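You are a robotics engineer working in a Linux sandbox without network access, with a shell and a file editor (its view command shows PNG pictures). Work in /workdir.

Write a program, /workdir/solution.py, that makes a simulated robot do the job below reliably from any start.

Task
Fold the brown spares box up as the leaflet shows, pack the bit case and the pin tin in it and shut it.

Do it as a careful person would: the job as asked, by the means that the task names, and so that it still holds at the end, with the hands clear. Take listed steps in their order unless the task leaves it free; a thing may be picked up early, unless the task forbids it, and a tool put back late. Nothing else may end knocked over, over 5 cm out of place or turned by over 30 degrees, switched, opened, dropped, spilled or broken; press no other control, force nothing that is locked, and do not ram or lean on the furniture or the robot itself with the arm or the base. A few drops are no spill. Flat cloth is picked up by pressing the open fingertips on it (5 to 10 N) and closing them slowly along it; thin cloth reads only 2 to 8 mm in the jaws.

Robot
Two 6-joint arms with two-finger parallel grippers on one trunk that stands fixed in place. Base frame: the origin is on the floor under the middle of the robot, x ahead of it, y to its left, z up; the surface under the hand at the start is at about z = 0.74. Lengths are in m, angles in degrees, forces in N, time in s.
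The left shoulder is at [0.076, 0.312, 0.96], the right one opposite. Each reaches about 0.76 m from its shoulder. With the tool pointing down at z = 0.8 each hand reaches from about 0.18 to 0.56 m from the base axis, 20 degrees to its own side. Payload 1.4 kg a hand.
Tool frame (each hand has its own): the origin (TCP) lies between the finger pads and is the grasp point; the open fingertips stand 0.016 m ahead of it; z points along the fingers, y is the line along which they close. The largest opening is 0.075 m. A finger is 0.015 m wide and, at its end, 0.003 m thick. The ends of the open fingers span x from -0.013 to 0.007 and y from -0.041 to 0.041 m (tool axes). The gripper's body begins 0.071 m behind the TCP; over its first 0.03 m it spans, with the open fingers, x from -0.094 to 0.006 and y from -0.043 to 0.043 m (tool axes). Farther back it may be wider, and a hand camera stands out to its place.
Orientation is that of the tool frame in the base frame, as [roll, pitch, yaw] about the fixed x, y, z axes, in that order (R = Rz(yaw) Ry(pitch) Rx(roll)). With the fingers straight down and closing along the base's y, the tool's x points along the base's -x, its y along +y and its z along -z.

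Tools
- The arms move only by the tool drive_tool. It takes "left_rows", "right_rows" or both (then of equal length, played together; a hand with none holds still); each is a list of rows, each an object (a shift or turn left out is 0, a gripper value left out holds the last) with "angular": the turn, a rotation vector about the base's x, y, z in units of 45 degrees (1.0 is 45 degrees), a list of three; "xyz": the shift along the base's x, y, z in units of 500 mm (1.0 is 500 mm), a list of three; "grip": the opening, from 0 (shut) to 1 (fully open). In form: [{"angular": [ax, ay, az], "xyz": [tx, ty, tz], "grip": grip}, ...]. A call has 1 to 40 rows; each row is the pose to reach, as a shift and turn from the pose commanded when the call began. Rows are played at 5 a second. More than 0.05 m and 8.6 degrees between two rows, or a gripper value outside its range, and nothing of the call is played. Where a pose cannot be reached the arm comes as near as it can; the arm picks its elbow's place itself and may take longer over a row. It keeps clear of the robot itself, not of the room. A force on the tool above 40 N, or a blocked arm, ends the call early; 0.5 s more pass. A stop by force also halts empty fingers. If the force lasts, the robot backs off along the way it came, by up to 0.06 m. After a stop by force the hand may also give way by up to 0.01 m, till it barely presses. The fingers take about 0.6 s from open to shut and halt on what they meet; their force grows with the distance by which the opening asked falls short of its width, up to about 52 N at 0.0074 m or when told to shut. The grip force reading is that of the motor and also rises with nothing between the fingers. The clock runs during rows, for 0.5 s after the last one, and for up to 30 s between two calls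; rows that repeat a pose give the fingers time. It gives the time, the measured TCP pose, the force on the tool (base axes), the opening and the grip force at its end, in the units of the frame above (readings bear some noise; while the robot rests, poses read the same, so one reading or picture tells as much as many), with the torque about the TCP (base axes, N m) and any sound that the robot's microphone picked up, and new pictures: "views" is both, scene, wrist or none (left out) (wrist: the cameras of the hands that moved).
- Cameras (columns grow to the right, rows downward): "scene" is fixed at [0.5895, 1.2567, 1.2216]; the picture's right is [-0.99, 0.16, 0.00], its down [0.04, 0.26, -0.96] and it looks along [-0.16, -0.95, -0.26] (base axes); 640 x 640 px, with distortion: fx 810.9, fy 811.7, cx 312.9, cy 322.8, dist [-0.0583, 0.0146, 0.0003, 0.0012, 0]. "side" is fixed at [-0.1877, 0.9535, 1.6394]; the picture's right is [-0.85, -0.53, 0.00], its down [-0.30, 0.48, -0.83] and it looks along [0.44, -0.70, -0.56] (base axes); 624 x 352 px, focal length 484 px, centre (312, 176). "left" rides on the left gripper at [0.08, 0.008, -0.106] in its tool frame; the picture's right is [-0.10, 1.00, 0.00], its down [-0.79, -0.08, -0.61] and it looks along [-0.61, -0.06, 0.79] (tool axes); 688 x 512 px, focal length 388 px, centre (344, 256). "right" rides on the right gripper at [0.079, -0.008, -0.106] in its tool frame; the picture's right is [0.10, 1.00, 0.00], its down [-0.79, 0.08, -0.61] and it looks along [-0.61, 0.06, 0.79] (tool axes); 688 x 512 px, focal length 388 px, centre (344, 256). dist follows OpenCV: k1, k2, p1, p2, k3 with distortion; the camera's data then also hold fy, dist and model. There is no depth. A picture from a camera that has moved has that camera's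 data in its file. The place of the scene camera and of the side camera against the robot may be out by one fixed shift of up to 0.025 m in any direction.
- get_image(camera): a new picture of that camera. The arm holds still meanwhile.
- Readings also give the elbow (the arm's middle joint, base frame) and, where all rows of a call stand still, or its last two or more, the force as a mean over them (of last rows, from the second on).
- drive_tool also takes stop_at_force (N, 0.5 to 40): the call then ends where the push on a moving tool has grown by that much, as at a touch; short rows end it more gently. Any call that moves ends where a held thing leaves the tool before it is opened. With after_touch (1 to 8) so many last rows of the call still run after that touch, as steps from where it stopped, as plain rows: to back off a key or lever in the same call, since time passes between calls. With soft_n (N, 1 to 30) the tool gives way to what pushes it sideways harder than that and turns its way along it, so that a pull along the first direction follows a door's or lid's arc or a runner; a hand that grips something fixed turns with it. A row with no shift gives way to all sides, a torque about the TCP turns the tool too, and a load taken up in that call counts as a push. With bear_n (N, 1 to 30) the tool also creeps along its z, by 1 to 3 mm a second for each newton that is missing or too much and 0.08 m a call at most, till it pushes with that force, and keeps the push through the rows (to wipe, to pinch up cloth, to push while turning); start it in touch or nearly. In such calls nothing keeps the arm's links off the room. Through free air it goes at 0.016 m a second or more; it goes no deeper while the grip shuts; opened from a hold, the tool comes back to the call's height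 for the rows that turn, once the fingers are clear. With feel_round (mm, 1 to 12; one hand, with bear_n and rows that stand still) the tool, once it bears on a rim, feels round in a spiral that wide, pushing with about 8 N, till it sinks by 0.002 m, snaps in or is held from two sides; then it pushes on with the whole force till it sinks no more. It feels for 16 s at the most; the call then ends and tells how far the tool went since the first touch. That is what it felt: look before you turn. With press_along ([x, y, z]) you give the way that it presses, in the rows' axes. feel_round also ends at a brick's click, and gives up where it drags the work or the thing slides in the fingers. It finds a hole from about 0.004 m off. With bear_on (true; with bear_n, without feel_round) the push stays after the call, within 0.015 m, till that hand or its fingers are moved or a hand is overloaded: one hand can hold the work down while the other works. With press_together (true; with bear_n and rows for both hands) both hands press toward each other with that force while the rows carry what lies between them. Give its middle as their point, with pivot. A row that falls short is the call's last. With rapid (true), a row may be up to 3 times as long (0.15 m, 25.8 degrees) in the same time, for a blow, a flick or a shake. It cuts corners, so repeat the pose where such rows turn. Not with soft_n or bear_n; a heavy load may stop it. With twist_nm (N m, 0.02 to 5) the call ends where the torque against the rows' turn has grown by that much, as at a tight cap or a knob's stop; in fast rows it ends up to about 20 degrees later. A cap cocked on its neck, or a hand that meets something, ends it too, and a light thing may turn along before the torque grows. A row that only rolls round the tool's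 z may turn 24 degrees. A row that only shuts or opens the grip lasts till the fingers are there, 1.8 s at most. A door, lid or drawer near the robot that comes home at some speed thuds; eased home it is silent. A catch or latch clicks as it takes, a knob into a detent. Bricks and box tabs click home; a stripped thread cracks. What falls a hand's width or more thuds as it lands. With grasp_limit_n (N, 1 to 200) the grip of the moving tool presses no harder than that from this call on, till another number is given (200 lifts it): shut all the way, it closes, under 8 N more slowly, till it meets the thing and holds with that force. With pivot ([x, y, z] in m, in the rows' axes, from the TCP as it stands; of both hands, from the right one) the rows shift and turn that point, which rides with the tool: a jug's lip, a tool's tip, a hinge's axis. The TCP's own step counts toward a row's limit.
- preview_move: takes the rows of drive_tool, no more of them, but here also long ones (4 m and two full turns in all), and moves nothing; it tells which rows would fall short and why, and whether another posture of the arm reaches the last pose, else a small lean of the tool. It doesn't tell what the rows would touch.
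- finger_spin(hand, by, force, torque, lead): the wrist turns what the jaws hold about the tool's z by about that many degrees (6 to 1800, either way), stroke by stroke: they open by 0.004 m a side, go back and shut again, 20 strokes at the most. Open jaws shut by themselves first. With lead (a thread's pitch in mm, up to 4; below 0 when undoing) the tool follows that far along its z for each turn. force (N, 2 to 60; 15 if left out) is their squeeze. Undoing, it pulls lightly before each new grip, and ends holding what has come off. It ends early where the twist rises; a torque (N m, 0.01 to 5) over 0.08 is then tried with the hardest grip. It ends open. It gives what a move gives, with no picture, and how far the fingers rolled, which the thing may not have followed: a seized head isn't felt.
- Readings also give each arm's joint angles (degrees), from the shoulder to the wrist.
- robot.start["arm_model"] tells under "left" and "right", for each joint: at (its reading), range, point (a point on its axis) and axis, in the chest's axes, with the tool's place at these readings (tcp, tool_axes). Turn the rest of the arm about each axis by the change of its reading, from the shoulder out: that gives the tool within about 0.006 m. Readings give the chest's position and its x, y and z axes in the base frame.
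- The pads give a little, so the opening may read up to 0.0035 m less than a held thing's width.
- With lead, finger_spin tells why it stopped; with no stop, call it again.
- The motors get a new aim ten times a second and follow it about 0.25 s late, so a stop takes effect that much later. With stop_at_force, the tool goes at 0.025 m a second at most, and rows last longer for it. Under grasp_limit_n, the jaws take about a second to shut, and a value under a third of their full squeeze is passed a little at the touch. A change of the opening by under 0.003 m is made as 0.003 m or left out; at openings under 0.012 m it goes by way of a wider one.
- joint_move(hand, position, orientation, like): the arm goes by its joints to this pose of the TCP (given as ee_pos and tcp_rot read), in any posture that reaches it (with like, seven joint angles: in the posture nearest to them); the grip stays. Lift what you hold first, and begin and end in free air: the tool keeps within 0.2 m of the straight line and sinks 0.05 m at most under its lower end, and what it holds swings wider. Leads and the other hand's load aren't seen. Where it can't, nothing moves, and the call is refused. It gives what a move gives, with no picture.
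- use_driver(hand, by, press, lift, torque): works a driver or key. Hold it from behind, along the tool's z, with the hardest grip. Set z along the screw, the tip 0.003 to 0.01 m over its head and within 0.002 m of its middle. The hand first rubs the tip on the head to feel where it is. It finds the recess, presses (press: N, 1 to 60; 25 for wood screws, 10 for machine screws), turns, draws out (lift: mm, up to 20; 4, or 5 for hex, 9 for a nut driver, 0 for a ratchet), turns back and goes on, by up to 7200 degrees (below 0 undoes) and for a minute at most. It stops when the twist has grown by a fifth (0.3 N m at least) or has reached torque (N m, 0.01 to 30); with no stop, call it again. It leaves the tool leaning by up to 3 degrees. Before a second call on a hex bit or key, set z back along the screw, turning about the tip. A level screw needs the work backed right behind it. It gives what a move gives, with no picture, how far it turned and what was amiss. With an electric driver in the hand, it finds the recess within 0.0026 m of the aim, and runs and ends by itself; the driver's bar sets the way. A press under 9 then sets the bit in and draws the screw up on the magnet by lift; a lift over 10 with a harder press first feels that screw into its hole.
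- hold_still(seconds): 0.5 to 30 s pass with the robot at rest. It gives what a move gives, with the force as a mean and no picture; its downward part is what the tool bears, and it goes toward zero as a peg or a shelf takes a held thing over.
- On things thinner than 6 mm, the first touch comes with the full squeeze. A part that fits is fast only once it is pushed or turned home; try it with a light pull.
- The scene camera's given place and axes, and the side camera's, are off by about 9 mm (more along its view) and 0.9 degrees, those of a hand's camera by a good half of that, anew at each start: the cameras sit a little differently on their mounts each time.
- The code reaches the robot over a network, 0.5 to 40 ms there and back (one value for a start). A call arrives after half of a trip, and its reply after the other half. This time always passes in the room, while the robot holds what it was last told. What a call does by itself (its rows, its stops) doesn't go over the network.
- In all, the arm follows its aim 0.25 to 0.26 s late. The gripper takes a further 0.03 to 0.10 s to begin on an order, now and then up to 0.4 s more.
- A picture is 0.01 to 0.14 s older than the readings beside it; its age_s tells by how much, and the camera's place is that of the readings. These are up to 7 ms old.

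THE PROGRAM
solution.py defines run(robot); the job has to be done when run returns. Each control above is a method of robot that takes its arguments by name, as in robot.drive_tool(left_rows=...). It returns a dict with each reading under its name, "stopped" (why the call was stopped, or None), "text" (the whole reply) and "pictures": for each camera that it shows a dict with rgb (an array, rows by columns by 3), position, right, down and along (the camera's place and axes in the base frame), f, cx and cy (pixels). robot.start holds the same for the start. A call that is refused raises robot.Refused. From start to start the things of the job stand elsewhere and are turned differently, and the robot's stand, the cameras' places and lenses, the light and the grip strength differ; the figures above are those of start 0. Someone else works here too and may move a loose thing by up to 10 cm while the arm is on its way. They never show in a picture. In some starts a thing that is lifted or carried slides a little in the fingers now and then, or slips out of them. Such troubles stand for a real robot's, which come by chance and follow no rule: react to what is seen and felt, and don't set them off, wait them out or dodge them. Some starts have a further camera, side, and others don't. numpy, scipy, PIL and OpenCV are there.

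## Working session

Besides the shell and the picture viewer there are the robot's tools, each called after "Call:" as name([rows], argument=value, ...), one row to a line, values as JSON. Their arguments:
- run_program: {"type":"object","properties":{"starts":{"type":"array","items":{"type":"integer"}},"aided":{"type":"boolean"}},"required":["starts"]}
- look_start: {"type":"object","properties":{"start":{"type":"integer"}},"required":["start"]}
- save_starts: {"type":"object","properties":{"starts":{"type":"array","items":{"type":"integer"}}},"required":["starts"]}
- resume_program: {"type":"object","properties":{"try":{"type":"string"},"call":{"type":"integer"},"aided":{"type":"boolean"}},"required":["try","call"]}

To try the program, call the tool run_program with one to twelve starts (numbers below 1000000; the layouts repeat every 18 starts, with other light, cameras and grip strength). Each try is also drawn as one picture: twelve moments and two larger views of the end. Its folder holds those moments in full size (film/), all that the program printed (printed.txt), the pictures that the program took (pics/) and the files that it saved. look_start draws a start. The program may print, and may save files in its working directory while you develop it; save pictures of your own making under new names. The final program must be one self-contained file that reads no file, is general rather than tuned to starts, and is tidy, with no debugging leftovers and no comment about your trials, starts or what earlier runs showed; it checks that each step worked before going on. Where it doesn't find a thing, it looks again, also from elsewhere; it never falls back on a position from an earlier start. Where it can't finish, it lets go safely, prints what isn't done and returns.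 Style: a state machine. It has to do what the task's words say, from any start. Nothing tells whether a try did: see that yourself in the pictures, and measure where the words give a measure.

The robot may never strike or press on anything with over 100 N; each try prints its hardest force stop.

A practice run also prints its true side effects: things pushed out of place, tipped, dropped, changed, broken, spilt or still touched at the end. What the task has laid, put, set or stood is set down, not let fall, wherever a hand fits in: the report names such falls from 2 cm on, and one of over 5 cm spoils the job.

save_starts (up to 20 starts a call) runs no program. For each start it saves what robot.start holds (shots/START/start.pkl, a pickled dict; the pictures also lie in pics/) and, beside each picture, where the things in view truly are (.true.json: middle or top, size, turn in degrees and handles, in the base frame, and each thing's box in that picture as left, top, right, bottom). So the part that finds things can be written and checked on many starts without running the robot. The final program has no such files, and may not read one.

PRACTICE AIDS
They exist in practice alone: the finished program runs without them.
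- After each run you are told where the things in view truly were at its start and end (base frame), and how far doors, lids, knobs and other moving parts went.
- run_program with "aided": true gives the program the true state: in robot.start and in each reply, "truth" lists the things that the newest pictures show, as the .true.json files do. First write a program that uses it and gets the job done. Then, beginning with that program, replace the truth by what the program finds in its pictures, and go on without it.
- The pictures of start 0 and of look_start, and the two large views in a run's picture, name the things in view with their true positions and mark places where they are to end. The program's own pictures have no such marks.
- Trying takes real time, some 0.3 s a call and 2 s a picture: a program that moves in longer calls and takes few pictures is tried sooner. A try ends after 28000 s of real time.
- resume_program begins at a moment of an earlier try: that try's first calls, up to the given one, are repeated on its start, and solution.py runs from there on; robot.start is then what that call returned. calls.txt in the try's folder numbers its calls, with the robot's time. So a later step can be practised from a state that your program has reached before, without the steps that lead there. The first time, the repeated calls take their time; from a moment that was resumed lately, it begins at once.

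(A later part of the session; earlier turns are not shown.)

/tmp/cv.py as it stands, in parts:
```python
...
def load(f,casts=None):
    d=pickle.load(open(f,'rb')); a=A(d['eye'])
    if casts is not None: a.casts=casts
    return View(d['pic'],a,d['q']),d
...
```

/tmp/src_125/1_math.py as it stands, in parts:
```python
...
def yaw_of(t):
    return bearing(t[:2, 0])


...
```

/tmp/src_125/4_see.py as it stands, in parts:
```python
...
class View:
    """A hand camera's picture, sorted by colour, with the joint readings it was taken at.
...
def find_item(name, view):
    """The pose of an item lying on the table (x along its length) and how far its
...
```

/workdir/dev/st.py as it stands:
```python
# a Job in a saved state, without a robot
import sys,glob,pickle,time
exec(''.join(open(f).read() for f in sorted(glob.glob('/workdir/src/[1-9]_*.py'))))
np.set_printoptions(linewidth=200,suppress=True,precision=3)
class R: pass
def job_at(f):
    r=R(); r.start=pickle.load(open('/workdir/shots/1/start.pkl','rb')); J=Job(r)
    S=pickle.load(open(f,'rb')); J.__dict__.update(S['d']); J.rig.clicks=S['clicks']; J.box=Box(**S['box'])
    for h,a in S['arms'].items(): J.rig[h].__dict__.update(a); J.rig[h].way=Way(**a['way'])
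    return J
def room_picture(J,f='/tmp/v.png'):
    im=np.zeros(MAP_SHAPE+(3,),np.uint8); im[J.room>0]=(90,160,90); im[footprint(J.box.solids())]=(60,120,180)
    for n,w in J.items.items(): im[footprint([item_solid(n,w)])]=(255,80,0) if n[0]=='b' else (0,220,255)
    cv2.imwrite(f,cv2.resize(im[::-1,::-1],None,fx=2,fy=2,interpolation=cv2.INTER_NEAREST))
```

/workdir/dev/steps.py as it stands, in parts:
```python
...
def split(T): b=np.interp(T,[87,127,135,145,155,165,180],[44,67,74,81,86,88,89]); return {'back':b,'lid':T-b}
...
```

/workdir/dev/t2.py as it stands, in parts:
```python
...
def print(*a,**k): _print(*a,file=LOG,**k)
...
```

Call:
run_program(starts=[209,173,203,204,205,206,207,208], aided=true)

```text
start 209: the program ran to its end; ended at 254 s after 151 calls; force stops 0; side effects: none; picture: runs/128_start209/film.png
truly, at the start (base frame, m): brown spares box middle [0.457, 0.059, 0.741], turned 163.0 degrees; bit case middle [0.609, -0.18, 0.749], turned 4.0 degrees; brown spares box inside top [0.456, 0.057, 0.743], turned 163.0 degrees; pin tin middle [0.635, 0.152, 0.749], turned 112.0 degrees; brown spares box right front ear middle [0.375, 0.174, 0.741], turned to -0.0 degrees (shut 90.0, open 0.0); brown spares box right side middle [0.349, 0.092, 0.741], turned to 0.0 degrees (shut 90.0, open 0.0); brown spares box wall top middle [0.489, 0.162, 0.741], turned to -0.0 degrees (shut 90.0, open 0.0); brown spares box front wall middle [0.482, 0.138, 0.741], turned to -0.0 degrees (shut 90.0, open 0.0); brown spares box inner wall middle [0.496, 0.185, 0.741], turned to 0.0 degrees (shut 90.0, open 0.0); brown spares box right back ear middle [0.325, 0.013, 0.741], turned to 0.0 degrees (shut 90.0, open 0.0); brown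 spares box back wall middle [0.432, -0.021, 0.741], turned to -0.0 degrees (shut 90.0, open 0.0); brown spares box right lid wing middle [0.31, -0.067, 0.741], turned to 0.0 degrees (shut 90.0, open 0.0); brown spares box left front ear middle [0.59, 0.106, 0.741], turned to -0.0 degrees (shut 90.0, open 0.0); brown spares box left side middle [0.565, 0.025, 0.741], turned to 0.0 degrees (shut 90.0, open 0.0); brown spares box lid middle [0.409, -0.095, 0.741], turned to -0.0 degrees (shut 90.0, open 0.0); box leaflet middle [0.626, -0.468, 0.873], turned -93.0 degrees
truly, at the end (base frame, m): brown spares box middle [0.38, 0.093, 0.741], turned -92.0 degrees; bit case middle [0.609, -0.18, 0.749], turned 4.0 degrees; brown spares box inside top [0.382, 0.093, 0.743], turned -92.0 degrees; pin tin middle [0.479, 0.418, 0.749], turned 113.0 degrees; brown spares box right side middle [0.377, -0.02, 0.742], turned to 0.2 degrees (shut 90.0, open 0.0); brown spares box left side middle [0.383, 0.206, 0.742], turned to 0.2 degrees (shut 90.0, open 0.0); brown spares box right front ear middle [0.292, -0.017, 0.742], turned to 1.1 degrees (shut 90.0, open 0.0); brown spares box left front ear middle [0.298, 0.209, 0.742], turned to 0.3 degrees (shut 90.0, open 0.0); brown spares box right back ear middle [0.46, -0.022, 0.742], turned to 0.7 degrees (shut 90.0, open 0.0); brown spares box left back ear middle [0.466, 0.204, 0.742], turned to 1.0 degrees (shut 90.0, open 0.0); brown spares box front wall middle [0.297, 0.096, 0.742], turned to 0.2 degrees (shut 90.0, open 0.0); brown spares box back wall middle [0.463, 0.091, 0.742], turned to 0.0 degrees (shut 90.0, open 0.0); brown spares box wall top middle [0.272, 0.096, 0.742], turned to 0.0 degrees (shut 90.0,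 open 0.0); brown spares box inner wall middle [0.248, 0.097, 0.742], turned to 0.3 degrees (shut 90.0, open 0.0); brown spares box right lid wing middle [0.541, -0.014, 0.742], turned to 0.4 degrees (shut 90.0, open 0.0); brown spares box left lid wing middle [0.547, 0.191, 0.742], turned to 0.2 degrees (shut 90.0, open 0.0)
truly, parts that move: brown spares box right front ear turns from 90 (shut) to 0 (open) degrees: -0 at the start, -0 to 1.1 on the way, 1.1 at the end; brown spares box right side turns from 90 (shut) to 0 (open) degrees: 0 at the start, -0.1 to 0.3 on the way, 0.2 at the end; brown spares box wall top turns from 90 (shut) to 0 (open) degrees: -0 at the start, -0.1 to 1.1 on the way, 0 at the end; brown spares box front wall turns from 90 (shut) to 0 (open) degrees: -0 at the start, -0.2 to 0.2 on the way, 0.2 at the end; brown spares box inner wall turns from 90 (shut) to 0 (open) degrees: 0 at the start, 0 to 0.3 on the way, 0.3 at the end; brown spares box right back ear turns from 90 (shut) to 0 (open) degrees: 0 at the start, 0 to 0.7 on the way, 0.7 at the end; brown spares box back wall turns from 90 (shut) to 0 (open) degrees: -0 at the start, -0.1 to 0.1 on the way, 0 at the end; brown spares box right lid wing turns from 90 (shut) to 0 (open) degrees: 0 at the start, 0 to 0.4 on the way, 0.4 at the end
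calls 151 real 417 troubles 0 == #151 t=254 real=417 bc [ 616.8 -186.6] err[2.5 2.5] 1 pt [489.5 418.3] err[ 8.1 -1.6] 0

start 173: the program ran to its end; ended at 229 s after 137 calls; force stops 0; side effects: none; picture: runs/128_start173/film.png
truly, at the start (base frame, m): brown spares box middle [0.457, 0.059, 0.741], turned 163.0 degrees; bit case middle [0.609, -0.18, 0.749], turned 4.0 degrees; brown spares box inside top [0.456, 0.057, 0.743], turned 163.0 degrees; pin tin middle [0.635, 0.152, 0.749], turned 112.0 degrees; box leaflet middle [0.626, -0.468, 0.873], turned -93.0 degrees; brown spares box lid flap middle [0.387, -0.165, 0.741], turned to 0.0 degrees (shut 90.0, open 0.0); brown spares box right front ear middle [0.375, 0.174, 0.741], turned to -0.0 degrees (shut 90.0, open 0.0); brown spares box lid middle [0.409, -0.095, 0.741], turned to -0.0 degrees (shut 90.0, open 0.0)
truly, at the end (base frame, m): brown spares box middle [0.379, 0.093, 0.741], turned -90.0 degrees; bit case middle [0.609, -0.18, 0.749], turned 4.0 degrees; brown spares box inside top [0.381, 0.093, 0.743], turned -90.0 degrees; pin tin middle [0.341, 0.396, 0.749], turned 112.0 degrees; brown spares box right side middle [0.379, -0.02, 0.742], turned to 0.3 degrees (shut 90.0, open 0.0); brown spares box left side middle [0.38, 0.206, 0.742], turned to 0.0 degrees (shut 90.0, open 0.0); brown spares box right front ear middle [0.293, -0.02, 0.742], turned to 0.3 degrees (shut 90.0, open 0.0); brown spares box left front ear middle [0.295, 0.206, 0.742], turned to 0.3 degrees (shut 90.0, open 0.0); brown spares box right back ear middle [0.461, -0.021, 0.742], turned to 0.6 degrees (shut 90.0, open 0.0); brown spares box left back ear middle [0.463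, 0.205, 0.742], turned to 1.3 degrees (shut 90.0, open 0.0); brown spares box front wall middle [0.296, 0.093, 0.742], turned to 0.0 degrees (shut 90.0, open 0.0); brown spares box back wall middle [0.463, 0.092, 0.742], turned to 0.1 degrees (shut 90.0, open 0.0); brown spares box wall top middle [0.271, 0.093, 0.742], turned to -0.1 degrees (shut 90.0, open 0.0); brown spares box inner wall middle [0.247, 0.094, 0.742], turned to 0.3 degrees (shut 90.0, open 0.0); brown spares box right lid wing middle [0.543, -0.011, 0.742], turned to 0.7 degrees (shut 90.0, open 0.0); brown spares box left lid wing middle [0.544, 0.194, 0.742], turned to 1.1 degrees (shut 90.0, open 0.0)
truly, parts that move: brown spares box lid flap turns from 90 (shut) to 0 (open) degrees: 0 at the start, 0 to 0.4 on the way, 0.2 at the end; brown spares box right front ear turns from 90 (shut) to 0 (open) degrees: -0 at the start, -0 to 0.3 on the way, 0.3 at the end; brown spares box lid turns from 90 (shut) to 0 (open) degrees: -0 at the start, -0.3 to 0.1 on the way, -0.1 at the end; brown spares box right side turns from 90 (shut) to 0 (open) degrees: 0 at the start, -0.1 to 0.6 on the way, 0.3 at the end; brown spares box right lid wing turns from 90 (shut) to 0 (open) degrees: 0 at the start, 0 to 0.7 on the way, 0.7 at the end; brown spares box inner wall turns from 90 (shut) to 0 (open) degrees: 0 at the start, 0 to 0.3 on the way, 0.3 at the end; brown spares box wall top turns from 90 (shut) to 0 (open) degrees: -0 at the start, -0.1 to -0 on the way, -0.1 at the end; brown spares box front wall turns from 90 (shut) to 0 (open) degrees: -0 at the start, -0.2 to 0.2 on the way, 0 at the end
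calls 137 real 383 troubles 0 == #137 t=229 real=383 bc [ 614.1 -187.1] err[1.6 3.4] 1 pt [352.4 396.3] err[ 6.8 -0.2] 1

start 203: the program ran to its end; ended at 150 s after 96 calls; force stops 0; side effects: none; picture: runs/128_start203/film.png
truly, at the start (base frame, m): brown spares box middle [0.348, -0.004, 0.741], turned -66.0 degrees; bit case middle [0.534, -0.186, 0.749], turned 158.0 degrees; brown spares box inside top [0.35, -0.003, 0.743], turned -66.0 degrees; pin tin middle [0.512, 0.21, 0.749], turned -118.0 degrees; brown spares box left back ear middle [0.377, 0.133, 0.741], turned to 0.0 degrees (shut 90.0, open 0.0); brown spares box left side middle [0.302, 0.099, 0.741], turned to 0.0 degrees (shut 90.0, open 0.0); brown spares box left lid wing middle [0.455, 0.157, 0.741], turned to 0.0 degrees (shut 90.0, open 0.0); box leaflet middle [0.539, -0.505, 0.873], turned -90.0 degrees; brown spares box back wall middle [0.424, 0.03, 0.741], turned to -0.0 degrees (shut 90.0, open 0.0); brown spares box left front ear middle [0.224, 0.064, 0.741], turned to -0.0 degrees (shut 90.0, open 0.0); brown spares box lid middle [0.495, 0.063, 0.741], turned to -0.0 degrees (shut 90.0, open 0.0); brown spares box lid flap middle [0.562, 0.093, 0.741], turned to 0.0 degrees (shut 90.0, open 0.0); brown spares box front wall middle [0.273, -0.038, 0.741], turned to -0.0 degrees (shut 90.0, open 0.0); brown spares box wall top middle [0.25, -0.049, 0.741], turned to -0.0 degrees (shut 90.0, open 0.0); brown spares box inner wall middle [0.228, -0.059, 0.741], turned to 0.0 degrees (shut 90.0, open 0.0); brown spares box right back ear middle [0.47, -0.073, 0.741], turned to 0.0 degrees (shut 90.0, open 0.0)
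truly, at the end (base frame, m): brown spares box middle [0.389, 0.081, 0.741], turned -89.0 degrees; bit case middle [0.534, -0.186, 0.749], turned 158.0 degrees; brown spares box inside top [0.391, 0.081, 0.743], turned -89.0 degrees; pin tin middle [0.35, 0.388, 0.749], turned -163.0 degrees; brown spares box right side middle [0.391, -0.033, 0.742], turned to 0.2 degrees (shut 90.0, open 0.0); brown spares box left side middle [0.387, 0.194, 0.742], turned to 0.4 degrees (shut 90.0, open 0.0); brown spares box right front ear middle [0.306, -0.034, 0.742], turned to 0.2 degrees (shut 90.0, open 0.0); brown spares box left front ear middle [0.301, 0.192, 0.742], turned to 0.9 degrees (shut 90.0, open 0.0); brown spares box right back ear middle [0.474, -0.031, 0.742], turned to 0.0 degrees (shut 90.0, open 0.0); brown spares box left back ear middle [0.469, 0.195, 0.742], turned to 0.6 degrees (shut 90.0, open 0.0); brown spares box front wall middle [0.306, 0.079, 0.742], turned to 0.1 degrees (shut 90.0, open 0.0); brown spares box back wall middle [0.472, 0.082, 0.742], turned to 0.0 degrees (shut 90.0, open 0.0); brown spares box wall top middle [0.281, 0.078, 0.742], turned to -0.0 degrees (shut 90.0, open 0.0); brown spares box inner wall middle [0.256, 0.078, 0.742], turned to -0.0 degrees (shut 90.0, open 0.0); brown spares box left lid wing middle [0.551, 0.187, 0.742], turned to 0.1 degrees (shut 90.0, open 0.0); brown spares box right lid wing middle [0.555, -0.019, 0.742], turned to 0.0 degrees (shut 90.0, open 0.0)
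truly, parts that move: brown spares box left back ear turns from 90 (shut) to 0 (open) degrees: 0 at the start, 0 to 0.6 on the way, 0.6 at the end; brown spares box left side turns from 90 (shut) to 0 (open) degrees: 0 at the start, -0.1 to 0.4 on the way, 0.4 at the end; brown spares box left lid wing turns from 90 (shut) to 0 (open) degrees: 0 at the start, 0 to 0.1 on the way, 0.1 at the end; brown spares box back wall turns from 90 (shut) to 0 (open) degrees: -0 at the start, -0 to -0 on the way, 0 at the end; brown spares box left front ear turns from 90 (shut) to 0 (open) degrees: -0 at the start, -0 to 0.9 on the way, 0.9 at the end; brown spares box lid turns from 90 (shut) to 0 (open) degrees: -0 at the start, -0 to -0 on the way, -0 at the end; brown spares box lid flap turns from 90 (shut) to 0 (open) degrees: 0 at the start, 0 to 0 on the way, 0 at the end; brown spares box front wall turns from 90 (shut) to 0 (open) degrees: -0 at the start, -0 to 0.1 on the way, 0.1 at the end
calls 96 real 247 troubles 0 == #96 t=150 real=247 bc [ 529.1 -186.8] err[2.5 5.3] -2 pt [345.8 389.5] err[-3.2  0.5] -0

start 204: the program ran to its end; ended at 143 s after 93 calls; force stops 0; side effects: none; picture: runs/128_start204/film.png
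truly, at the start (base frame, m): brown spares box middle [0.332, -0.014, 0.741], turned -87.0 degrees; bit case middle [0.641, -0.097, 0.749], turned -43.0 degrees; brown spares box inside top [0.334, -0.014, 0.743], turned -87.0 degrees; pin tin middle [0.457, 0.258, 0.749], turned -36.0 degrees; brown spares box right side middle [0.337, -0.127, 0.741], turned to 0.0 degrees (shut 90.0, open 0.0); brown spares box right front ear middle [0.252, -0.131, 0.741], turned to -0.0 degrees (shut 90.0, open 0.0); brown spares box right back ear middle [0.42, -0.123, 0.741], turned to 0.0 degrees (shut 90.0, open 0.0); brown spares box front wall middle [0.249, -0.018, 0.741], turned to -0.0 degrees (shut 90.0, open 0.0); brown spares box wall top middle [0.224, -0.019, 0.741], turned to -0.0 degrees (shut 90.0, open 0.0); brown spares box inner wall middle [0.2, -0.02, 0.741], turned to 0.0 degrees (shut 90.0, open 0.0); brown spares box back wall middle [0.415, -0.01, 0.741], turned to -0.0 degrees (shut 90.0, open 0.0); brown spares box right lid wing middle [0.5, -0.109, 0.741], turned to 0.0 degrees (shut 90.0, open 0.0); brown spares box lid middle [0.493, -0.007, 0.741], turned to -0.0 degrees (shut 90.0, open 0.0); brown spares box left side middle [0.327, 0.099, 0.741], turned to 0.0 degrees (shut 90.0, open 0.0); brown spares box left front ear middle [0.242, 0.095, 0.741], turned to -0.0 degrees (shut 90.0, open 0.0); brown spares box left back ear middle [0.409, 0.102, 0.741], turned to 0.0 degrees (shut 90.0, open 0.0)
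truly, at the end (base frame, m): brown spares box middle [0.389, 0.082, 0.741], turned -90.0 degrees; bit case middle [0.641, -0.097, 0.749], turned -43.0 degrees; brown spares box inside top [0.391, 0.082, 0.743], turned -90.0 degrees; pin tin middle [0.351, 0.387, 0.749], turned 19.0 degrees; brown spares box right side middle [0.389, -0.032, 0.742], turned to 0.0 degrees (shut 90.0, open 0.0); brown spares box left side middle [0.389, 0.195, 0.742], turned to 0.5 degrees (shut 90.0, open 0.0); brown spares box right front ear middle [0.304, -0.031, 0.742], turned to 0.6 degrees (shut 90.0, open 0.0); brown spares box left front ear middle [0.304, 0.195, 0.742], turned to 0.4 degrees (shut 90.0, open 0.0); brown spares box right back ear middle [0.472, -0.031, 0.742], turned to 0.7 degrees (shut 90.0, open 0.0); brown spares box left back ear middle [0.472, 0.194, 0.742], turned to 0.7 degrees (shut 90.0, open 0.0); brown spares box front wall middle [0.306, 0.082, 0.742], turned to 0.2 degrees (shut 90.0, open 0.0); brown spares box back wall middle [0.473, 0.081, 0.742], turned to 0.0 degrees (shut 90.0, open 0.0); brown spares box wall top middle [0.281, 0.082, 0.742], turned to -0.0 degrees (shut 90.0, open 0.0); brown spares box inner wall middle [0.257, 0.082, 0.742], turned to -0.0 degrees (shut 90.0, open 0.0); brown spares box right lid wing middle [0.553, -0.021, 0.742], turned to 0.0 degrees (shut 90.0, open 0.0); brown spares box left lid wing middle [0.553, 0.184, 0.742], turned to 0.0 degrees (shut 90.0, open 0.0)
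truly, parts that move: brown spares box right side turns from 90 (shut) to 0 (open) degrees: 0 at the start, 0 to 0 on the way, 0 at the end; brown spares box right front ear turns from 90 (shut) to 0 (open) degrees: -0 at the start, -0 to 0.6 on the way, 0.6 at the end; brown spares box right back ear turns from 90 (shut) to 0 (open) degrees: 0 at the start, 0 to 0.7 on the way, 0.7 at the end; brown spares box front wall turns from 90 (shut) to 0 (open) degrees: -0 at the start, -0 to 0.2 on the way, 0.2 at the end; brown spares box wall top turns from 90 (shut) to 0 (open) degrees: -0 at the start, -0 to -0 on the way, -0 at the end; brown spares box inner wall turns from 90 (shut) to 0 (open) degrees: 0 at the start, 0 to 0 on the way, -0 at the end; brown spares box back wall turns from 90 (shut) to 0 (open) degrees: -0 at the start, -0 to 0.1 on the way, 0 at the end; brown spares box right lid wing turns from 90 (shut) to 0 (open) degrees: 0 at the start, 0 to 0 on the way, 0 at the end
calls 93 real 228 troubles 0 == #93 t=143 real=228 bc [638.5 -92.6] err[-3.5  7. ] 1 pt [348.7 395.3] err[1.3 9.1] 0

start 205: the program ran to its end; ended at 155 s after 93 calls; force stops 0; side effects: none; picture: runs/128_start205/film.png
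truly, at the start (base frame, m): brown spares box middle [0.336, 0.039, 0.741], turned -94.0 degrees; bit case middle [0.237, -0.151, 0.749], turned 40.0 degrees; brown spares box inside top [0.338, 0.039, 0.743], turned -94.0 degrees; pin tin middle [0.475, 0.345, 0.749], turned -90.0 degrees; brown spares box right front ear middle [0.243, -0.067, 0.741], turned to -0.0 degrees (shut 90.0, open 0.0); brown spares box right side middle [0.328, -0.074, 0.741], turned to 0.0 degrees (shut 90.0, open 0.0); brown spares box front wall middle [0.253, 0.046, 0.741], turned to -0.0 degrees (shut 90.0, open 0.0); brown spares box wall top middle [0.229, 0.048, 0.741], turned to -0.0 degrees (shut 90.0, open 0.0); brown spares box right back ear middle [0.41, -0.08, 0.741], turned to 0.0 degrees (shut 90.0, open 0.0); brown spares box inner wall middle [0.204, 0.05, 0.741], turned to 0.0 degrees (shut 90.0, open 0.0); brown spares box back wall middle [0.419, 0.033, 0.741], turned to -0.0 degrees (shut 90.0, open 0.0); brown spares box right lid wing middle [0.492, -0.076, 0.741], turned to 0.0 degrees (shut 90.0, open 0.0); brown spares box left front ear middle [0.26, 0.159, 0.741], turned to -0.0 degrees (shut 90.0, open 0.0); brown spares box left side middle [0.345, 0.152, 0.741], turned to 0.0 degrees (shut 90.0, open 0.0); brown spares box lid middle [0.497, 0.027, 0.741], turned to -0.0 degrees (shut 90.0, open 0.0); brown spares box left back ear middle [0.428, 0.145, 0.741], turned to 0.0 degrees (shut 90.0, open 0.0)
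truly, at the end (base frame, m): brown spares box middle [0.392, 0.094, 0.741], turned -90.0 degrees; bit case middle [0.237, -0.151, 0.749], turned 40.0 degrees; brown spares box inside top [0.394, 0.094, 0.743], turned -90.0 degrees; pin tin middle [0.345, 0.399, 0.749], turned -162.0 degrees; brown spares box right side middle [0.393, -0.02, 0.742], turned to 0.1 degrees (shut 90.0, open 0.0); brown spares box left side middle [0.391, 0.207, 0.742], turned to 0.1 degrees (shut 90.0, open 0.0); brown spares box right front ear middle [0.307, -0.02, 0.742], turned to 0.6 degrees (shut 90.0, open 0.0); brown spares box left front ear middle [0.306, 0.206, 0.742], turned to 0.4 degrees (shut 90.0, open 0.0); brown spares box right back ear middle [0.475, -0.019, 0.742], turned to 0.4 degrees (shut 90.0, open 0.0); brown spares box left back ear middle [0.474, 0.207, 0.742], turned to 0.5 degrees (shut 90.0, open 0.0); brown spares box front wall middle [0.309, 0.093, 0.742], turned to 0.2 degrees (shut 90.0, open 0.0); brown spares box back wall middle [0.475, 0.094, 0.742], turned to 0.0 degrees (shut 90.0, open 0.0); brown spares box wall top middle [0.284, 0.093, 0.742], turned to -0.0 degrees (shut 90.0, open 0.0); brown spares box inner wall middle [0.259, 0.093, 0.742], turned to -0.0 degrees (shut 90.0, open 0.0); brown spares box right lid wing middle [0.556, -0.008, 0.742], turned to 0.0 degrees (shut 90.0, open 0.0); brown spares box left lid wing middle [0.555, 0.197, 0.742], turned to 0.0 degrees (shut 90.0, open 0.0)
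truly, parts that move: brown spares box right front ear turns from 90 (shut) to 0 (open) degrees: -0 at the start, -0 to 0.6 on the way, 0.6 at the end; brown spares box right side turns from 90 (shut) to 0 (open) degrees: 0 at the start, 0 to 0.1 on the way, 0.1 at the end; brown spares box front wall turns from 90 (shut) to 0 (open) degrees: -0 at the start, -0 to 0.2 on the way, 0.2 at the end; brown spares box wall top turns from 90 (shut) to 0 (open) degrees: -0 at the start, -0 to -0 on the way, -0 at the end; brown spares box right back ear turns from 90 (shut) to 0 (open) degrees: 0 at the start, 0 to 0.4 on the way, 0.4 at the end; brown spares box inner wall turns from 90 (shut) to 0 (open) degrees: 0 at the start, 0 to 0 on the way, -0 at the end; brown spares box back wall turns from 90 (shut) to 0 (open) degrees: -0 at the start, -0 to -0 on the way, 0 at the end; brown spares box right lid wing turns from 90 (shut) to 0 (open) degrees: 0 at the start, 0 to 0 on the way, 0 at the end
calls 93 real 250 troubles 0 == #93 t=155 real=250 bc [ 230.9 -153.9] err[ 3.6 -1. ] -0 pt [348.4 400. ] err[-3.3 -7.1] 0

start 206: the program ran to its end; ended at 189 s after 121 calls; force stops 0; side effects: none; picture: runs/128_start206/film.png
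truly, at the start (base frame, m): brown spares box middle [0.364, -0.104, 0.741], turned -73.0 degrees; bit case middle [0.421, -0.27, 0.749], turned -177.0 degrees; brown spares box inside top [0.366, -0.104, 0.743], turned -73.0 degrees; pin tin middle [0.326, 0.193, 0.749], turned 176.0 degrees; brown spares box right front ear middle [0.317, -0.237, 0.741], turned to -0.0 degrees (shut 90.0, open 0.0); brown spares box left front ear middle [0.249, -0.022, 0.741], turned to -0.0 degrees (shut 90.0, open 0.0); brown spares box left side middle [0.33, 0.004, 0.741], turned to 0.0 degrees (shut 90.0, open 0.0); brown spares box right side middle [0.398, -0.212, 0.741], turned to 0.0 degrees (shut 90.0, open 0.0); brown spares box wall top middle [0.261, -0.137, 0.741], turned to -0.0 degrees (shut 90.0, open 0.0); brown spares box front wall middle [0.285, -0.129, 0.741], turned to -0.0 degrees (shut 90.0, open 0.0); brown spares box inner wall middle [0.238, -0.144, 0.741], turned to 0.0 degrees (shut 90.0, open 0.0); brown spares box left back ear middle [0.409, 0.028, 0.741], turned to 0.0 degrees (shut 90.0, open 0.0); brown spares box right back ear middle [0.477, -0.187, 0.741], turned to 0.0 degrees (shut 90.0, open 0.0); brown spares box back wall middle [0.444, -0.079, 0.741], turned to -0.0 degrees (shut 90.0, open 0.0); brown spares box left lid wing middle [0.49, 0.043, 0.741], turned to 0.0 degrees (shut 90.0, open 0.0); brown spares box lid middle [0.518, -0.056, 0.741], turned to -0.0 degrees (shut 90.0, open 0.0)
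truly, at the end (base frame, m): brown spares box middle [0.381, 0.089, 0.741], turned -90.0 degrees; bit case middle [0.391, -0.315, 0.749], turned -178.0 degrees; brown spares box inside top [0.383, 0.088, 0.743], turned -90.0 degrees; pin tin middle [0.567, 0.348, 0.749], turned -175.0 degrees; brown spares box right side middle [0.381, -0.025, 0.742], turned to 0.2 degrees (shut 90.0, open 0.0); brown spares box left side middle [0.381, 0.202, 0.742], turned to 0.2 degrees (shut 90.0, open 0.0); brown spares box right front ear middle [0.296, -0.024, 0.742], turned to 0.4 degrees (shut 90.0, open 0.0); brown spares box left front ear middle [0.296, 0.202, 0.742], turned to 1.1 degrees (shut 90.0, open 0.0); brown spares box right back ear middle [0.464, -0.024, 0.742], turned to 0.8 degrees (shut 90.0, open 0.0); brown spares box left back ear middle [0.464, 0.201, 0.742], turned to 1.3 degrees (shut 90.0, open 0.0); brown spares box front wall middle [0.298, 0.089, 0.742], turned to 0.1 degrees (shut 90.0, open 0.0); brown spares box back wall middle [0.465, 0.088, 0.742], turned to 0.0 degrees (shut 90.0, open 0.0); brown spares box wall top middle [0.273, 0.089, 0.742], turned to -0.0 degrees (shut 90.0, open 0.0); brown spares box inner wall middle [0.249, 0.089, 0.742], turned to -0.0 degrees (shut 90.0, open 0.0); brown spares box right lid wing middle [0.545, -0.014, 0.742], turned to 0.1 degrees (shut 90.0, open 0.0); brown spares box left lid wing middle [0.545, 0.191, 0.742], turned to 0.1 degrees (shut 90.0, open 0.0)
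truly, parts that move: brown spares box right front ear turns from 90 (shut) to 0 (open) degrees: -0 at the start, -0 to 0.4 on the way, 0.4 at the end; brown spares box left front ear turns from 90 (shut) to 0 (open) degrees: -0 at the start, -0 to 1.1 on the way, 1.1 at the end; brown spares box left side turns from 90 (shut) to 0 (open) degrees: 0 at the start, -0.3 to 0.2 on the way, 0.2 at the end; brown spares box right side turns from 90 (shut) to 0 (open) degrees: 0 at the start, 0 to 0.2 on the way, 0.2 at the end; brown spares box wall top turns from 90 (shut) to 0 (open) degrees: -0 at the start, -0 to -0 on the way, -0 at the end; brown spares box front wall turns from 90 (shut) to 0 (open) degrees: -0 at the start, -0 to 0.1 on the way, 0.1 at the end; brown spares box inner wall turns from 90 (shut) to 0 (open) degrees: 0 at the start, 0 to 0 on the way, -0 at the end; brown spares box left back ear turns from 90 (shut) to 0 (open) degrees: 0 at the start, 0 to 1.4 on the way, 1.3 at the end
calls 121 real 301 troubles 0 == #121 t=188 real=301 bc [ 394.1 -313.3] err[ 0.3 -3.3] -1 pt [570.1 350.9] err[-4.3 -2.9] 0

start 207: the program ran to its end; ended at 169 s after 105 calls; force stops 0; side effects: none; picture: runs/128_start207/film.png
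truly, at the start (base frame, m): brown spares box middle [0.481, -0.033, 0.741], turned -76.0 degrees; bit case middle [0.406, -0.235, 0.749], turned -4.0 degrees; brown spares box inside top [0.482, -0.032, 0.743], turned -76.0 degrees; pin tin middle [0.521, 0.17, 0.749], turned 159.0 degrees; brown spares box right front ear middle [0.425, -0.163, 0.741], turned to -0.0 degrees (shut 90.0, open 0.0); brown spares box inner wall middle [0.352, -0.065, 0.741], turned to 0.0 degrees (shut 90.0, open 0.0); brown spares box wall top middle [0.376, -0.059, 0.741], turned to -0.0 degrees (shut 90.0, open 0.0); brown spares box front wall middle [0.4, -0.053, 0.741], turned to -0.0 degrees (shut 90.0, open 0.0); brown spares box right side middle [0.508, -0.143, 0.741], turned to 0.0 degrees (shut 90.0, open 0.0); brown spares box right back ear middle [0.588, -0.122, 0.741], turned to 0.0 degrees (shut 90.0, open 0.0); brown spares box left front ear middle [0.371, 0.056, 0.741], turned to -0.0 degrees (shut 90.0, open 0.0); brown spares box back wall middle [0.561, -0.013, 0.741], turned to -0.0 degrees (shut 90.0, open 0.0); brown spares box left side middle [0.453, 0.077, 0.741], turned to 0.0 degrees (shut 90.0, open 0.0); brown spares box right lid wing middle [0.664, -0.093, 0.741], turned to 0.0 degrees (shut 90.0, open 0.0); brown spares box left back ear middle [0.534, 0.097, 0.741], turned to 0.0 degrees (shut 90.0, open 0.0); brown spares box lid middle [0.637, 0.006, 0.741], turned to -0.0 degrees (shut 90.0, open 0.0)
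truly, at the end (base frame, m): brown spares box middle [0.38, 0.091, 0.741], turned -90.0 degrees; bit case middle [0.406, -0.235, 0.749], turned -4.0 degrees; brown spares box inside top [0.382, 0.091, 0.743], turned -90.0 degrees; pin tin middle [0.344, 0.393, 0.749], turned -162.0 degrees; brown spares box right side middle [0.38, -0.022, 0.742], turned to 0.2 degrees (shut 90.0, open 0.0); brown spares box left side middle [0.38, 0.204, 0.742], turned to 0.1 degrees (shut 90.0, open 0.0); brown spares box right front ear middle [0.295, -0.022, 0.742], turned to 0.2 degrees (shut 90.0, open 0.0); brown spares box left front ear middle [0.295, 0.204, 0.742], turned to 1.2 degrees (shut 90.0, open 0.0); brown spares box right back ear middle [0.463, -0.022, 0.742], turned to 1.1 degrees (shut 90.0, open 0.0); brown spares box left back ear middle [0.463, 0.204, 0.742], turned to 1.3 degrees (shut 90.0, open 0.0); brown spares box front wall middle [0.297, 0.091, 0.742], turned to 0.2 degrees (shut 90.0, open 0.0); brown spares box back wall middle [0.464, 0.091, 0.742], turned to 0.0 degrees (shut 90.0, open 0.0); brown spares box wall top middle [0.272, 0.091, 0.742], turned to -0.0 degrees (shut 90.0, open 0.0); brown spares box inner wall middle [0.248, 0.091, 0.742], turned to -0.0 degrees (shut 90.0, open 0.0); brown spares box right lid wing middle [0.544, -0.012, 0.742], turned to 0.1 degrees (shut 90.0, open 0.0); brown spares box left lid wing middle [0.544, 0.194, 0.742], turned to 0.0 degrees (shut 90.0, open 0.0)
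truly, parts that move: brown spares box right front ear turns from 90 (shut) to 0 (open) degrees: -0 at the start, -0 to 0.2 on the way, 0.2 at the end; brown spares box inner wall turns from 90 (shut) to 0 (open) degrees: 0 at the start, 0 to 0 on the way, -0 at the end; brown spares box wall top turns from 90 (shut) to 0 (open) degrees: -0 at the start, -0 to -0 on the way, -0 at the end; brown spares box front wall turns from 90 (shut) to 0 (open) degrees: -0 at the start, -0 to 0.2 on the way, 0.2 at the end; brown spares box right side turns from 90 (shut) to 0 (open) degrees: 0 at the start, -0.1 to 0.2 on the way, 0.2 at the end; brown spares box right back ear turns from 90 (shut) to 0 (open) degrees: 0 at the start, 0 to 1.2 on the way, 1.1 at the end; brown spares box left front ear turns from 90 (shut) to 0 (open) degrees: -0 at the start, -0 to 1.3 on the way, 1.2 at the end; brown spares box back wall turns from 90 (shut) to 0 (open) degrees: -0 at the start, -0 to 0.1 on the way, 0 at the end
calls 105 real 279 troubles 0 == #105 t=169 real=279 bc [ 409.3 -236. ] err[-0.5  2.2] 0 pt [351.  400.5] err[ -2.  -10.1] 0

start 208: the program ran to its end; ended at 150 s after 96 calls; force stops 0; side effects: none; picture: runs/128_start208/film.png
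truly, at the start (base frame, m): brown spares box middle [0.317, -0.077, 0.741], turned -65.0 degrees; bit case middle [0.457, -0.245, 0.749], turned -25.0 degrees; brown spares box inside top [0.319, -0.076, 0.743], turned -65.0 degrees; pin tin middle [0.342, 0.172, 0.749], turned 87.0 degrees; brown spares box right side middle [0.365, -0.18, 0.741], turned to 0.0 degrees (shut 90.0, open 0.0); brown spares box left side middle [0.269, 0.026, 0.741], turned to 0.0 degrees (shut 90.0, open 0.0); brown spares box left back ear middle [0.344, 0.06, 0.741], turned to 0.0 degrees (shut 90.0, open 0.0); brown spares box right front ear middle [0.287, -0.215, 0.741], turned to -0.0 degrees (shut 90.0, open 0.0); brown spares box right back ear middle [0.439, -0.145, 0.741], turned to 0.0 degrees (shut 90.0, open 0.0); brown spares box left front ear middle [0.192, -0.01, 0.741], turned to -0.0 degrees (shut 90.0, open 0.0); brown spares box left lid wing middle [0.423, 0.085, 0.741], turned to 0.0 degrees (shut 90.0, open 0.0); brown spares box front wall middle [0.241, -0.112, 0.741], turned to -0.0 degrees (shut 90.0, open 0.0); brown spares box back wall middle [0.393, -0.042, 0.741], turned to -0.0 degrees (shut 90.0, open 0.0); brown spares box right lid wing middle [0.509, -0.101, 0.741], turned to 0.0 degrees (shut 90.0, open 0.0); brown spares box wall top middle [0.219, -0.122, 0.741], turned to -0.0 degrees (shut 90.0, open 0.0); brown spares box inner wall middle [0.197, -0.133, 0.741], turned to 0.0 degrees (shut 90.0, open 0.0)
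truly, at the end (base frame, m): brown spares box middle [0.391, 0.079, 0.741], turned -89.0 degrees; bit case middle [0.457, -0.245, 0.749], turned -25.0 degrees; brown spares box inside top [0.393, 0.079, 0.743], turned -89.0 degrees; pin tin middle [0.36, 0.387, 0.749], turned 17.0 degrees; brown spares box right side middle [0.393, -0.034, 0.742], turned to 0.0 degrees (shut 90.0, open 0.0); brown spares box left side middle [0.389, 0.192, 0.742], turned to 0.0 degrees (shut 90.0, open 0.0); brown spares box right front ear middle [0.308, -0.036, 0.742], turned to 0.3 degrees (shut 90.0, open 0.0); brown spares box left front ear middle [0.304, 0.19, 0.742], turned to 0.0 degrees (shut 90.0, open 0.0); brown spares box right back ear middle [0.476, -0.032, 0.742], turned to 0.3 degrees (shut 90.0, open 0.0); brown spares box left back ear middle [0.472, 0.194, 0.742], turned to 0.2 degrees (shut 90.0, open 0.0); brown spares box front wall middle [0.308, 0.077, 0.742], turned to 0.0 degrees (shut 90.0, open 0.0); brown spares box wall top middle [0.283, 0.077, 0.742], turned to 0.0 degrees (shut 90.0, open 0.0); brown spares box back wall middle [0.474, 0.081, 0.742], turned to 0.0 degrees (shut 90.0, open 0.0); brown spares box inner wall middle [0.259, 0.076, 0.742], turned to 0.0 degrees (shut 90.0, open 0.0); brown spares box left lid wing middle [0.553, 0.185, 0.742], turned to 0.1 degrees (shut 90.0, open 0.0); brown spares box right lid wing middle [0.557, -0.02, 0.742], turned to 0.0 degrees (shut 90.0, open 0.0)
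truly, parts that move: brown spares box right side turns from 90 (shut) to 0 (open) degrees: 0 at the start, 0 to 0 on the way, 0 at the end; brown spares box left side turns from 90 (shut) to 0 (open) degrees: 0 at the start, 0 to 0 on the way, 0 at the end; brown spares box left back ear turns from 90 (shut) to 0 (open) degrees: 0 at the start, 0 to 0.2 on the way, 0.2 at the end; brown spares box right front ear turns from 90 (shut) to 0 (open) degrees: -0 at the start, -0 to 0.3 on the way, 0.3 at the end; brown spares box right back ear turns from 90 (shut) to 0 (open) degrees: 0 at the start, 0 to 0.3 on the way, 0.3 at the end; brown spares box left front ear turns from 90 (shut) to 0 (open) degrees: -0 at the start, -0 to -0 on the way, 0 at the end; brown spares box left lid wing turns from 90 (shut) to 0 (open) degrees: 0 at the start, 0 to 0.1 on the way, 0.1 at the end; brown spares box front wall turns from 90 (shut) to 0 (open) degrees: -0 at the start, -0 to -0 on the way, 0 at the end
calls 96 real 244 troubles 0 == #96 t=150 real=244 bc [ 425.3 -241.1] err[-19.1  -7.9] -45 pt [344.2 390.4] err[-1.2  1.2] -0
```

```bash
cd /workdir; for r in runs/128_*; do echo $r $(awk '/ saw /{print}' $r/log.txt | sed 's/.*saw \[\([^]]*\)\] *\([-0-9.]*\).*/(\1 \2)/' | tr -s ' '); done; grep '^== ' runs/128_start208/log.txt; sh dev/tr.sh 128; cat src/3_box.py | head -60; sed -n 120,230p src/4_see.py
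```

```text
runs/128_start173 (464.8 51. -108.0) (388.6 85.2 -108.3) (386.9 111.3 -59.0) (381.1 105.9 -38.0) (381. 106.3 -38.0) (383.5 99.6 -5.9) (386.1 83.6 -1.3) (387. 85.2 -1.3)
runs/128_start203 (345.2 -3. 24.7) (345.5 -3.2 24.6) (386.9 79.8 0.9) (387. 79.8 0.9)
runs/128_start204 (328. -14.5 2.5) (385.8 82.5 -0.1) (385.4 82.9 -0.3) (386.4 82.7 -0.2)
runs/128_start205 (330.6 32.5 -5.2) (386.8 84.4 -0.8) (387.2 84.3 -0.8) (388.1 84.3 -0.7)
runs/128_start206 ( 366.1 -105.7 17.4) ( 365.3 -104. 17.7) ( 365.9 -103.8 17.8) (385.2 76.2 0.3) (384.3 88.2 -0.4) (383.7 88.5 -0.3)
runs/128_start207 (486.1 -36.7 13.6) (483.6 -34.9 13.8) (392.8 71.7 0.3) (384.3 91.5 -0.2) (384.8 89.2 -0.7)
runs/128_start208 (305.2 -74.6 25.3) (304.8 -74.6 25.4) (378. 81.5 1.6) (379.7 80.5 1.4)
runs/128_start209 (465.1 51.4 -107.6) (464.1 51.3 -107.9) (391.4 84.5 -107.5) (384.8 107.7 -62.6) (386.5 89.4 -41.7) (388.4 88.1 -15.0) (386.7 91.4 -3.6) (387.2 88.7 -1.8) (387.5 86. -2.2)
== #0 t=0 real=0
== #53 t=68 real=117 bc [ 425.3 -241.1] err[-19.1  -7.9] -45 pt [327.3 179.4] err[4.8 1.8] -1
== #67 t=94 real=150 bc [ 425.3 -241.1] err[-19.1  -7.9] -45 pt [344.2 390.4] err[-1.2  1.2] -0
== #79 t=116 real=192 bc [ 425.3 -241.1] err[-19.1  -7.9] -45 pt [344.2 390.4] err[-1.2  1.2] -0
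== #96 t=150 real=244 bc [ 425.3 -241.1] err[-19.1  -7.9] -45 pt [344.2 390.4] err[-1.2  1.2] -0
173 
203 
204 
205 
206 
207 
208 
209 
# ---------------------------------------------------------------- the box
# Box frame: u toward the lid, v to the left, z up from the table; mm on the flat blank.

CARD = 3.0
FOLD, WALL, SIDE_FOLD, LID_FOLD, WING_FOLD, FLAP_FOLD = 61.5, 43.0, 91.5, 104.5, 87.0, 218.0
EAR_FOLD, INNER_FOLD = 58.2, -111.3
ROLLED = {"front": 88, "top": 85, "inner": 95}   # the front's creases while its tabs hold, ...
SPRUNG = {"front": 52, "top": 46, "inner": 62}   # ... and once they have let go


def mirrored(half):
    return half + [(u, -v) for u, v in half[::-1]]


def blank():
    """Panel name -> (parent, point on the crease, axis of the crease, outline); parents come first."""
    panels = {
        "base": (None, None, None, mirrored([(-FOLD, SIDE_FOLD), (FOLD, SIDE_FOLD)])),
        "front": ("base", (-FOLD, 0), Y, mirrored([(-104.6, 93.2), (-FOLD, 93.2)])),
        "top": ("front", (-104.6, 0), Y, mirrored([(INNER_FOLD, 89.0), (-104.6, 89.4)])),
        "inner": ("top", (INNER_FOLD, 0), Y, mirrored([(-152.4, 86.3), (INNER_FOLD, 89.0)])),
        "back": ("base", (FOLD, 0), -Y, mirrored([(FOLD, 91.8), (LID_FOLD, 91.8)])),
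        "lid": ("back", (LID_FOLD, 0), -Y, mirrored([(LID_FOLD, 87.3), (FLAP_FOLD, 87.6)])),
        "flap": ("lid", (FLAP_FOLD, 0), -Y, mirrored([(FLAP_FOLD, 82.5), (253.1, 70.6)])),
    }
    for side, e in SIDES.items():
        for name, parent, (u0, v0), axis, outline in (
                (" tab", "inner", (-152.4, 0), Y, [(-152.4, 33), (-155.4, 35), (-155.4, 66), (-152.4, 68)]),
                (" side", "base", (0, SIDE_FOLD), e * X,
                 [(-EAR_FOLD, SIDE_FOLD), (-EAR_FOLD, 135), (EAR_FOLD, 135), (EAR_FOLD, SIDE_FOLD)]),
                (" front ear", side + " side", (-EAR_FOLD, 0), Y,
                 [(-EAR_FOLD, 95.1), (-114, 95.1), (-114, 123), (-93.8, 133.1), (-EAR_FOLD, 133.1)]),
                (" back ear", side + " side", (EAR_FOLD, 0), -Y,
                 [(EAR_FOLD, 133), (89, 133), (108.9, 122.9), (108.9, 95), (EAR_FOLD, 95)]),
                (" wing", "lid", (0, WING_FOLD), e * X, [(110.6, 87), (112.6, 94.4), (118, 102.2), (129.4, 111.6),
                                                         (149.2, 122.3), (197.8, 122.3), (211.3, 87)])):
            panels[side + name] = (parent, (u0, e * v0), axis, [(u, e * v) for u, v in outline])
    return panels


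def both_faces(points):
    return np.array([(u, v, z) for z in (0, CARD) for u, v in points]) * MM


def rim(outline, spacing=4.0):
    """Points along a panel's edges, on both its faces, and the edges' directions."""
    points, directions = [], []
    for a, b in zip(np.array(outline), np.roll(outline, -1, 0)):
        length = np.linalg.norm(b - a)
        for s in np.linspace(3, length - 3, int(length / spacing)) if length > 7 else ():
            points.append(a + (b - a) * s / length)
            directions.append(np.r_[(b - a) / length, 0])
    return both_faces(points), np.array(directions * 2)


PANELS = blank()
CORNERS = {name: both_faces(panel[3]) for name, panel in PANELS.items()}
RIMS = {name: rim(panel[3]) for name, panel in PANELS.items()}


    to the borders seen. Gives the box, the number of borders and the share of them that it meets."""
    expected, errors = box, np.zeros(0)
    stiffness = np.r_[np.array([1 / 0.02] * 3 + [1 / 0.1] * 3)[list(free)], [1 / 0.02] * len(creases)] ** 2
    for reach in reaches:
        frames, origin, rates, errors = box.frames(), box.pose[:3, 3], [], []
        for view in views:
            points, names, normals, error = outline_errors(view, box, reach)
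            seen = apply(inv(view.eye), points)
            slope = np.c_[normals, -(normals * seen[:, :2]).sum(1) / seen[:, 2]] * view.f / seen[:, 2:]
            slope = slope @ view.eye[:3, :3].T
            columns = [np.c_[slope, np.cross(points - origin, slope)][:, free]]
            for name in creases:
                _, point, axis, _ = PANELS[name]
                lever = points - apply(frames[name], np.r_[point, CARD / 2] * MM)
                moves = np.isin(names, [panel for panel in PANELS if name in lineage(panel)])
                columns.append((moves * (np.cross(lever, slope) @ frames[name][:3, :3] @ axis))[:, None])
            rates.append(np.hstack(columns))
            errors.append(error)
        rates, errors = np.vstack(rates), np.concatenate(errors)
        if len(errors) < 30:
            return box, len(errors), 0.0
        pull = np.r_[np.zeros(len(free)), [np.radians(expected[name] - box[name]) for name in creases]]
        change = np.zeros(len(pull))
        for _ in range(6):
            weights = 1 / (1 + ((errors - rates @ change) / (reach / 3)) ** 2)
            change = np.linalg.solve(rates.T * weights @ rates + np.diag(stiffness),
                                     rates.T @ (weights * errors) + stiffness * pull)
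        errors = errors - rates @ change
        motion = np.zeros(6)
        motion[list(free)] = change[:len(free)]
        box = box.at(pose(expm(motion[3:]) @ box.pose[:3, :3], origin + motion[:3]))
        box = box.bent({name: box[name] + np.degrees(d) for name, d in zip(creases, change[len(free):])})
    return box, len(errors), np.mean(np.abs(errors) < 2.5)


def fitted(guesses, views, creases):
    """The best of the guesses, matched and refined."""
    placed = [match(guess, views)[0] for guess in guesses]
    box = max((match(guess, views, creases) for guess in guesses + placed), key=lambda found: found[1])[0]
    return refine(box, views, creases)


def search(box, views):
    """The box's pose with nothing known of where it stands, or None if there is no card in sight."""
    seen = [(view.mapped(view.card), view.mapped(view.table)) for view in views]
    cells = sum(card.astype(int) - table for card, table in seen) > 0
    cells[round((0.68 - MAP_FROM[0]) / CELL):] = False
    cells = cv2.morphologyEx(cells.astype(np.uint8), cv2.MORPH_OPEN, np.ones((9, 9), np.uint8))
    count, _, stats, middles = cv2.connectedComponentsWithStats(cells)
    if count < 2:
        return None
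    middle = MAP_FROM + middles[1 + stats[1:, cv2.CC_STAT_AREA].argmax()][::-1] * CELL
    offset = pose(p=-np.vstack(box.at(np.eye(4)).solids()).mean(0) * (1, 1, 0))
    return max((match(box.at(on_table(*middle, yaw) @ offset), views, step=32) for yaw in range(0, 360, 45)),
               key=lambda found: found[1])[0]


def patches(colour, glare):
    """The outlines (pixels) of a colour's patches, each without and with the glare that adjoins it."""
    for mask in (colour, colour | glare):
        mask = cv2.morphologyEx(mask.astype(np.uint8), cv2.MORPH_OPEN, np.ones((2, 2), np.uint8))
        labels = cv2.connectedComponents(cv2.dilate(mask, np.ones((9, 9), np.uint8)))[1] * mask
        for label in 1 + np.flatnonzero(np.bincount(labels[colour])[1:] >= 150):
            yield cv2.convexHull(np.argwhere(labels == label)[:, ::-1].astype(np.float32))[:, 0]


def find_item(name, view):
    """The pose of an item lying on the table (x along its length) and how far its
    outline is from the item's size (mm), or None."""
    length, width, height = ITEMS[name]
    found = []
    for pixels in patches(view.colour[name], view.glare):
        top, waist = ((view.unproject(pixels, h * MM)[:, :2] / MM).astype(np.float32) for h in (height, height / 2))
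        area, overlap = cv2.intersectConvexConvex(top, waist)
        if area > 0.3 * length * width:
            middle, size, yaw = cv2.minAreaRect(overlap)
            misfit = abs(max(size) - length) + abs(min(size) - width)
            found.append((on_table(*np.array(middle) * MM, yaw + 90 * (size[0] < size[1])), misfit))
    return min(found, key=lambda item: item[1], default=None)


def item_solid(name, where):
    length, width, height = ITEMS[name]
    return apply(where, np.array(list(product((-length / 2, length / 2), (-width / 2, width / 2), (0, height)))) * MM)


def footprint(solids):
    """The table map's cells under the solids."""
    cells = np.zeros(MAP_SHAPE, np.uint8)
    for solid in solids:
        corners = np.round((solid[:, 1::-1] - MAP_FROM[::-1]) / CELL).astype(np.int32)
        cv2.fillConvexPoly(cells, cv2.convexHull(corners), 1)
    return cells > 0


def distance_to(cells):
    """Each cell's distance to the given ones (m); negative among them."""
    outside, inside = (cv2.distanceTransform(mask.astype(np.uint8), cv2.DIST_L2, 5) for mask in (~cells, cells))
    return np.clip(outside - inside, -1e3, 1e3) * CELL


def look_up(table_map, points):
    return map_coordinates(table_map, ((points[:, :2] - MAP_FROM) / CELL).T, order=1, mode="nearest")
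```

```bash
cd /workdir; cat > /tmp/bc.py <<'E'
exec(open('/workdir/dev/st.py').read())
run=sys.argv[1]
J=job_at(sorted(glob.glob(run+'/state*.pkl'),key=lambda f:int(f.split('state')[-1][:-4]))[0])
ims=[]
for f in sorted(glob.glob(run+'/view*.pkl')):
    V=pickle.load(open(f,'rb')); v=View(V['pic'],J.rig[V['side']],V['q'])
    r=find_item('bit case',v)
    if v.colour['bit case'].sum()>100:
        print(f[-7:-4],V['side'],v.colour['bit case'].sum(),r and (r[0][:2,3]*1000,round(yaw_of(r[0])),round(r[1],1)))
        im=V['pic']['rgb'].copy(); ys,xs=np.nonzero(v.colour['bit case']); cy,cx=int(np.median(ys)),int(np.median(xs))
        m=im.copy(); m[v.colour['bit case']]=(255,0,255)
        P=lambda a:cv2.copyMakeBorder(a,100,100,100,100,0)[cy:cy+200,cx:cx+200]
        ims.append(np.vstack([P(im),P(m)]))
cv2.imwrite('/tmp/v.png',np.hstack(ims[:8])[...,::-1])
E
python3 /tmp/bc.py runs/128_start208
```

```text
003 right 2044 (array([ 446.55 , -241.858]), 155, 2.2)
005 left 2342 (array([ 443.914, -235.339]), 151, 5.6)
006 right 2413 (array([ 446.708, -239.509]), 155, 2.8)
009 right 4590 (array([ 443.59, -238.12]), 155, 6.7)
019 right 3686 (array([ 444.382, -240.347]), 154, 6.8)
021 right 143 None
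023 right 1958 (array([ 445.708, -241.475]), 152, 17.6)
025 right 3513 (array([ 444.493, -238.977]), 155, 7.8)
028 left 2154 (array([ 444.067, -237.613]), 155, 12.8)
030 left 941 (array([ 423.231, -282.044]), 103, 95.0)
032 left 3801 (array([ 446.496, -243.321]), 155, 4.2)
034 left 3995 (array([ 445.087, -241.05 ]), 155, 8.9)
036 left 1666 (array([ 448.697, -240.26 ]), 154, 11.9)
038 left 379 None
040 left 1966 (array([ 444.3 , -234.36]), 154, 9.1)
042 left 1886 None
044 left 2627 (array([ 446.904, -235.921]), 156, 15.0)
047 right 2161 (array([ 446.578, -240.37 ]), 155, 1.8)
049 left 2411 (array([ 443.745, -235.834]), 155, 4.2)
050 right 2562 (array([ 447.08 , -239.801]), 155, 2.8)
052 left 829 (array([ 425.303, -241.053]), 111, 7.8)
053 right 1961 None
056 left 138 None
066 left 711 (array([ 422.633, -239.677]), 111, 14.1)
067 right 1491 None
069 left 4092 (array([ 445.002, -236.415]), 155, 13.9)
078 left 1092 (array([ 444.886, -238.258]), 155, 14.1)
079 right 177 None
082 left 2146 (array([ 441.012, -230.832]), 155, 16.3)
095 left 1081 (array([ 445.313, -237.414]), 153, 14.4)
096 right 187 None
```

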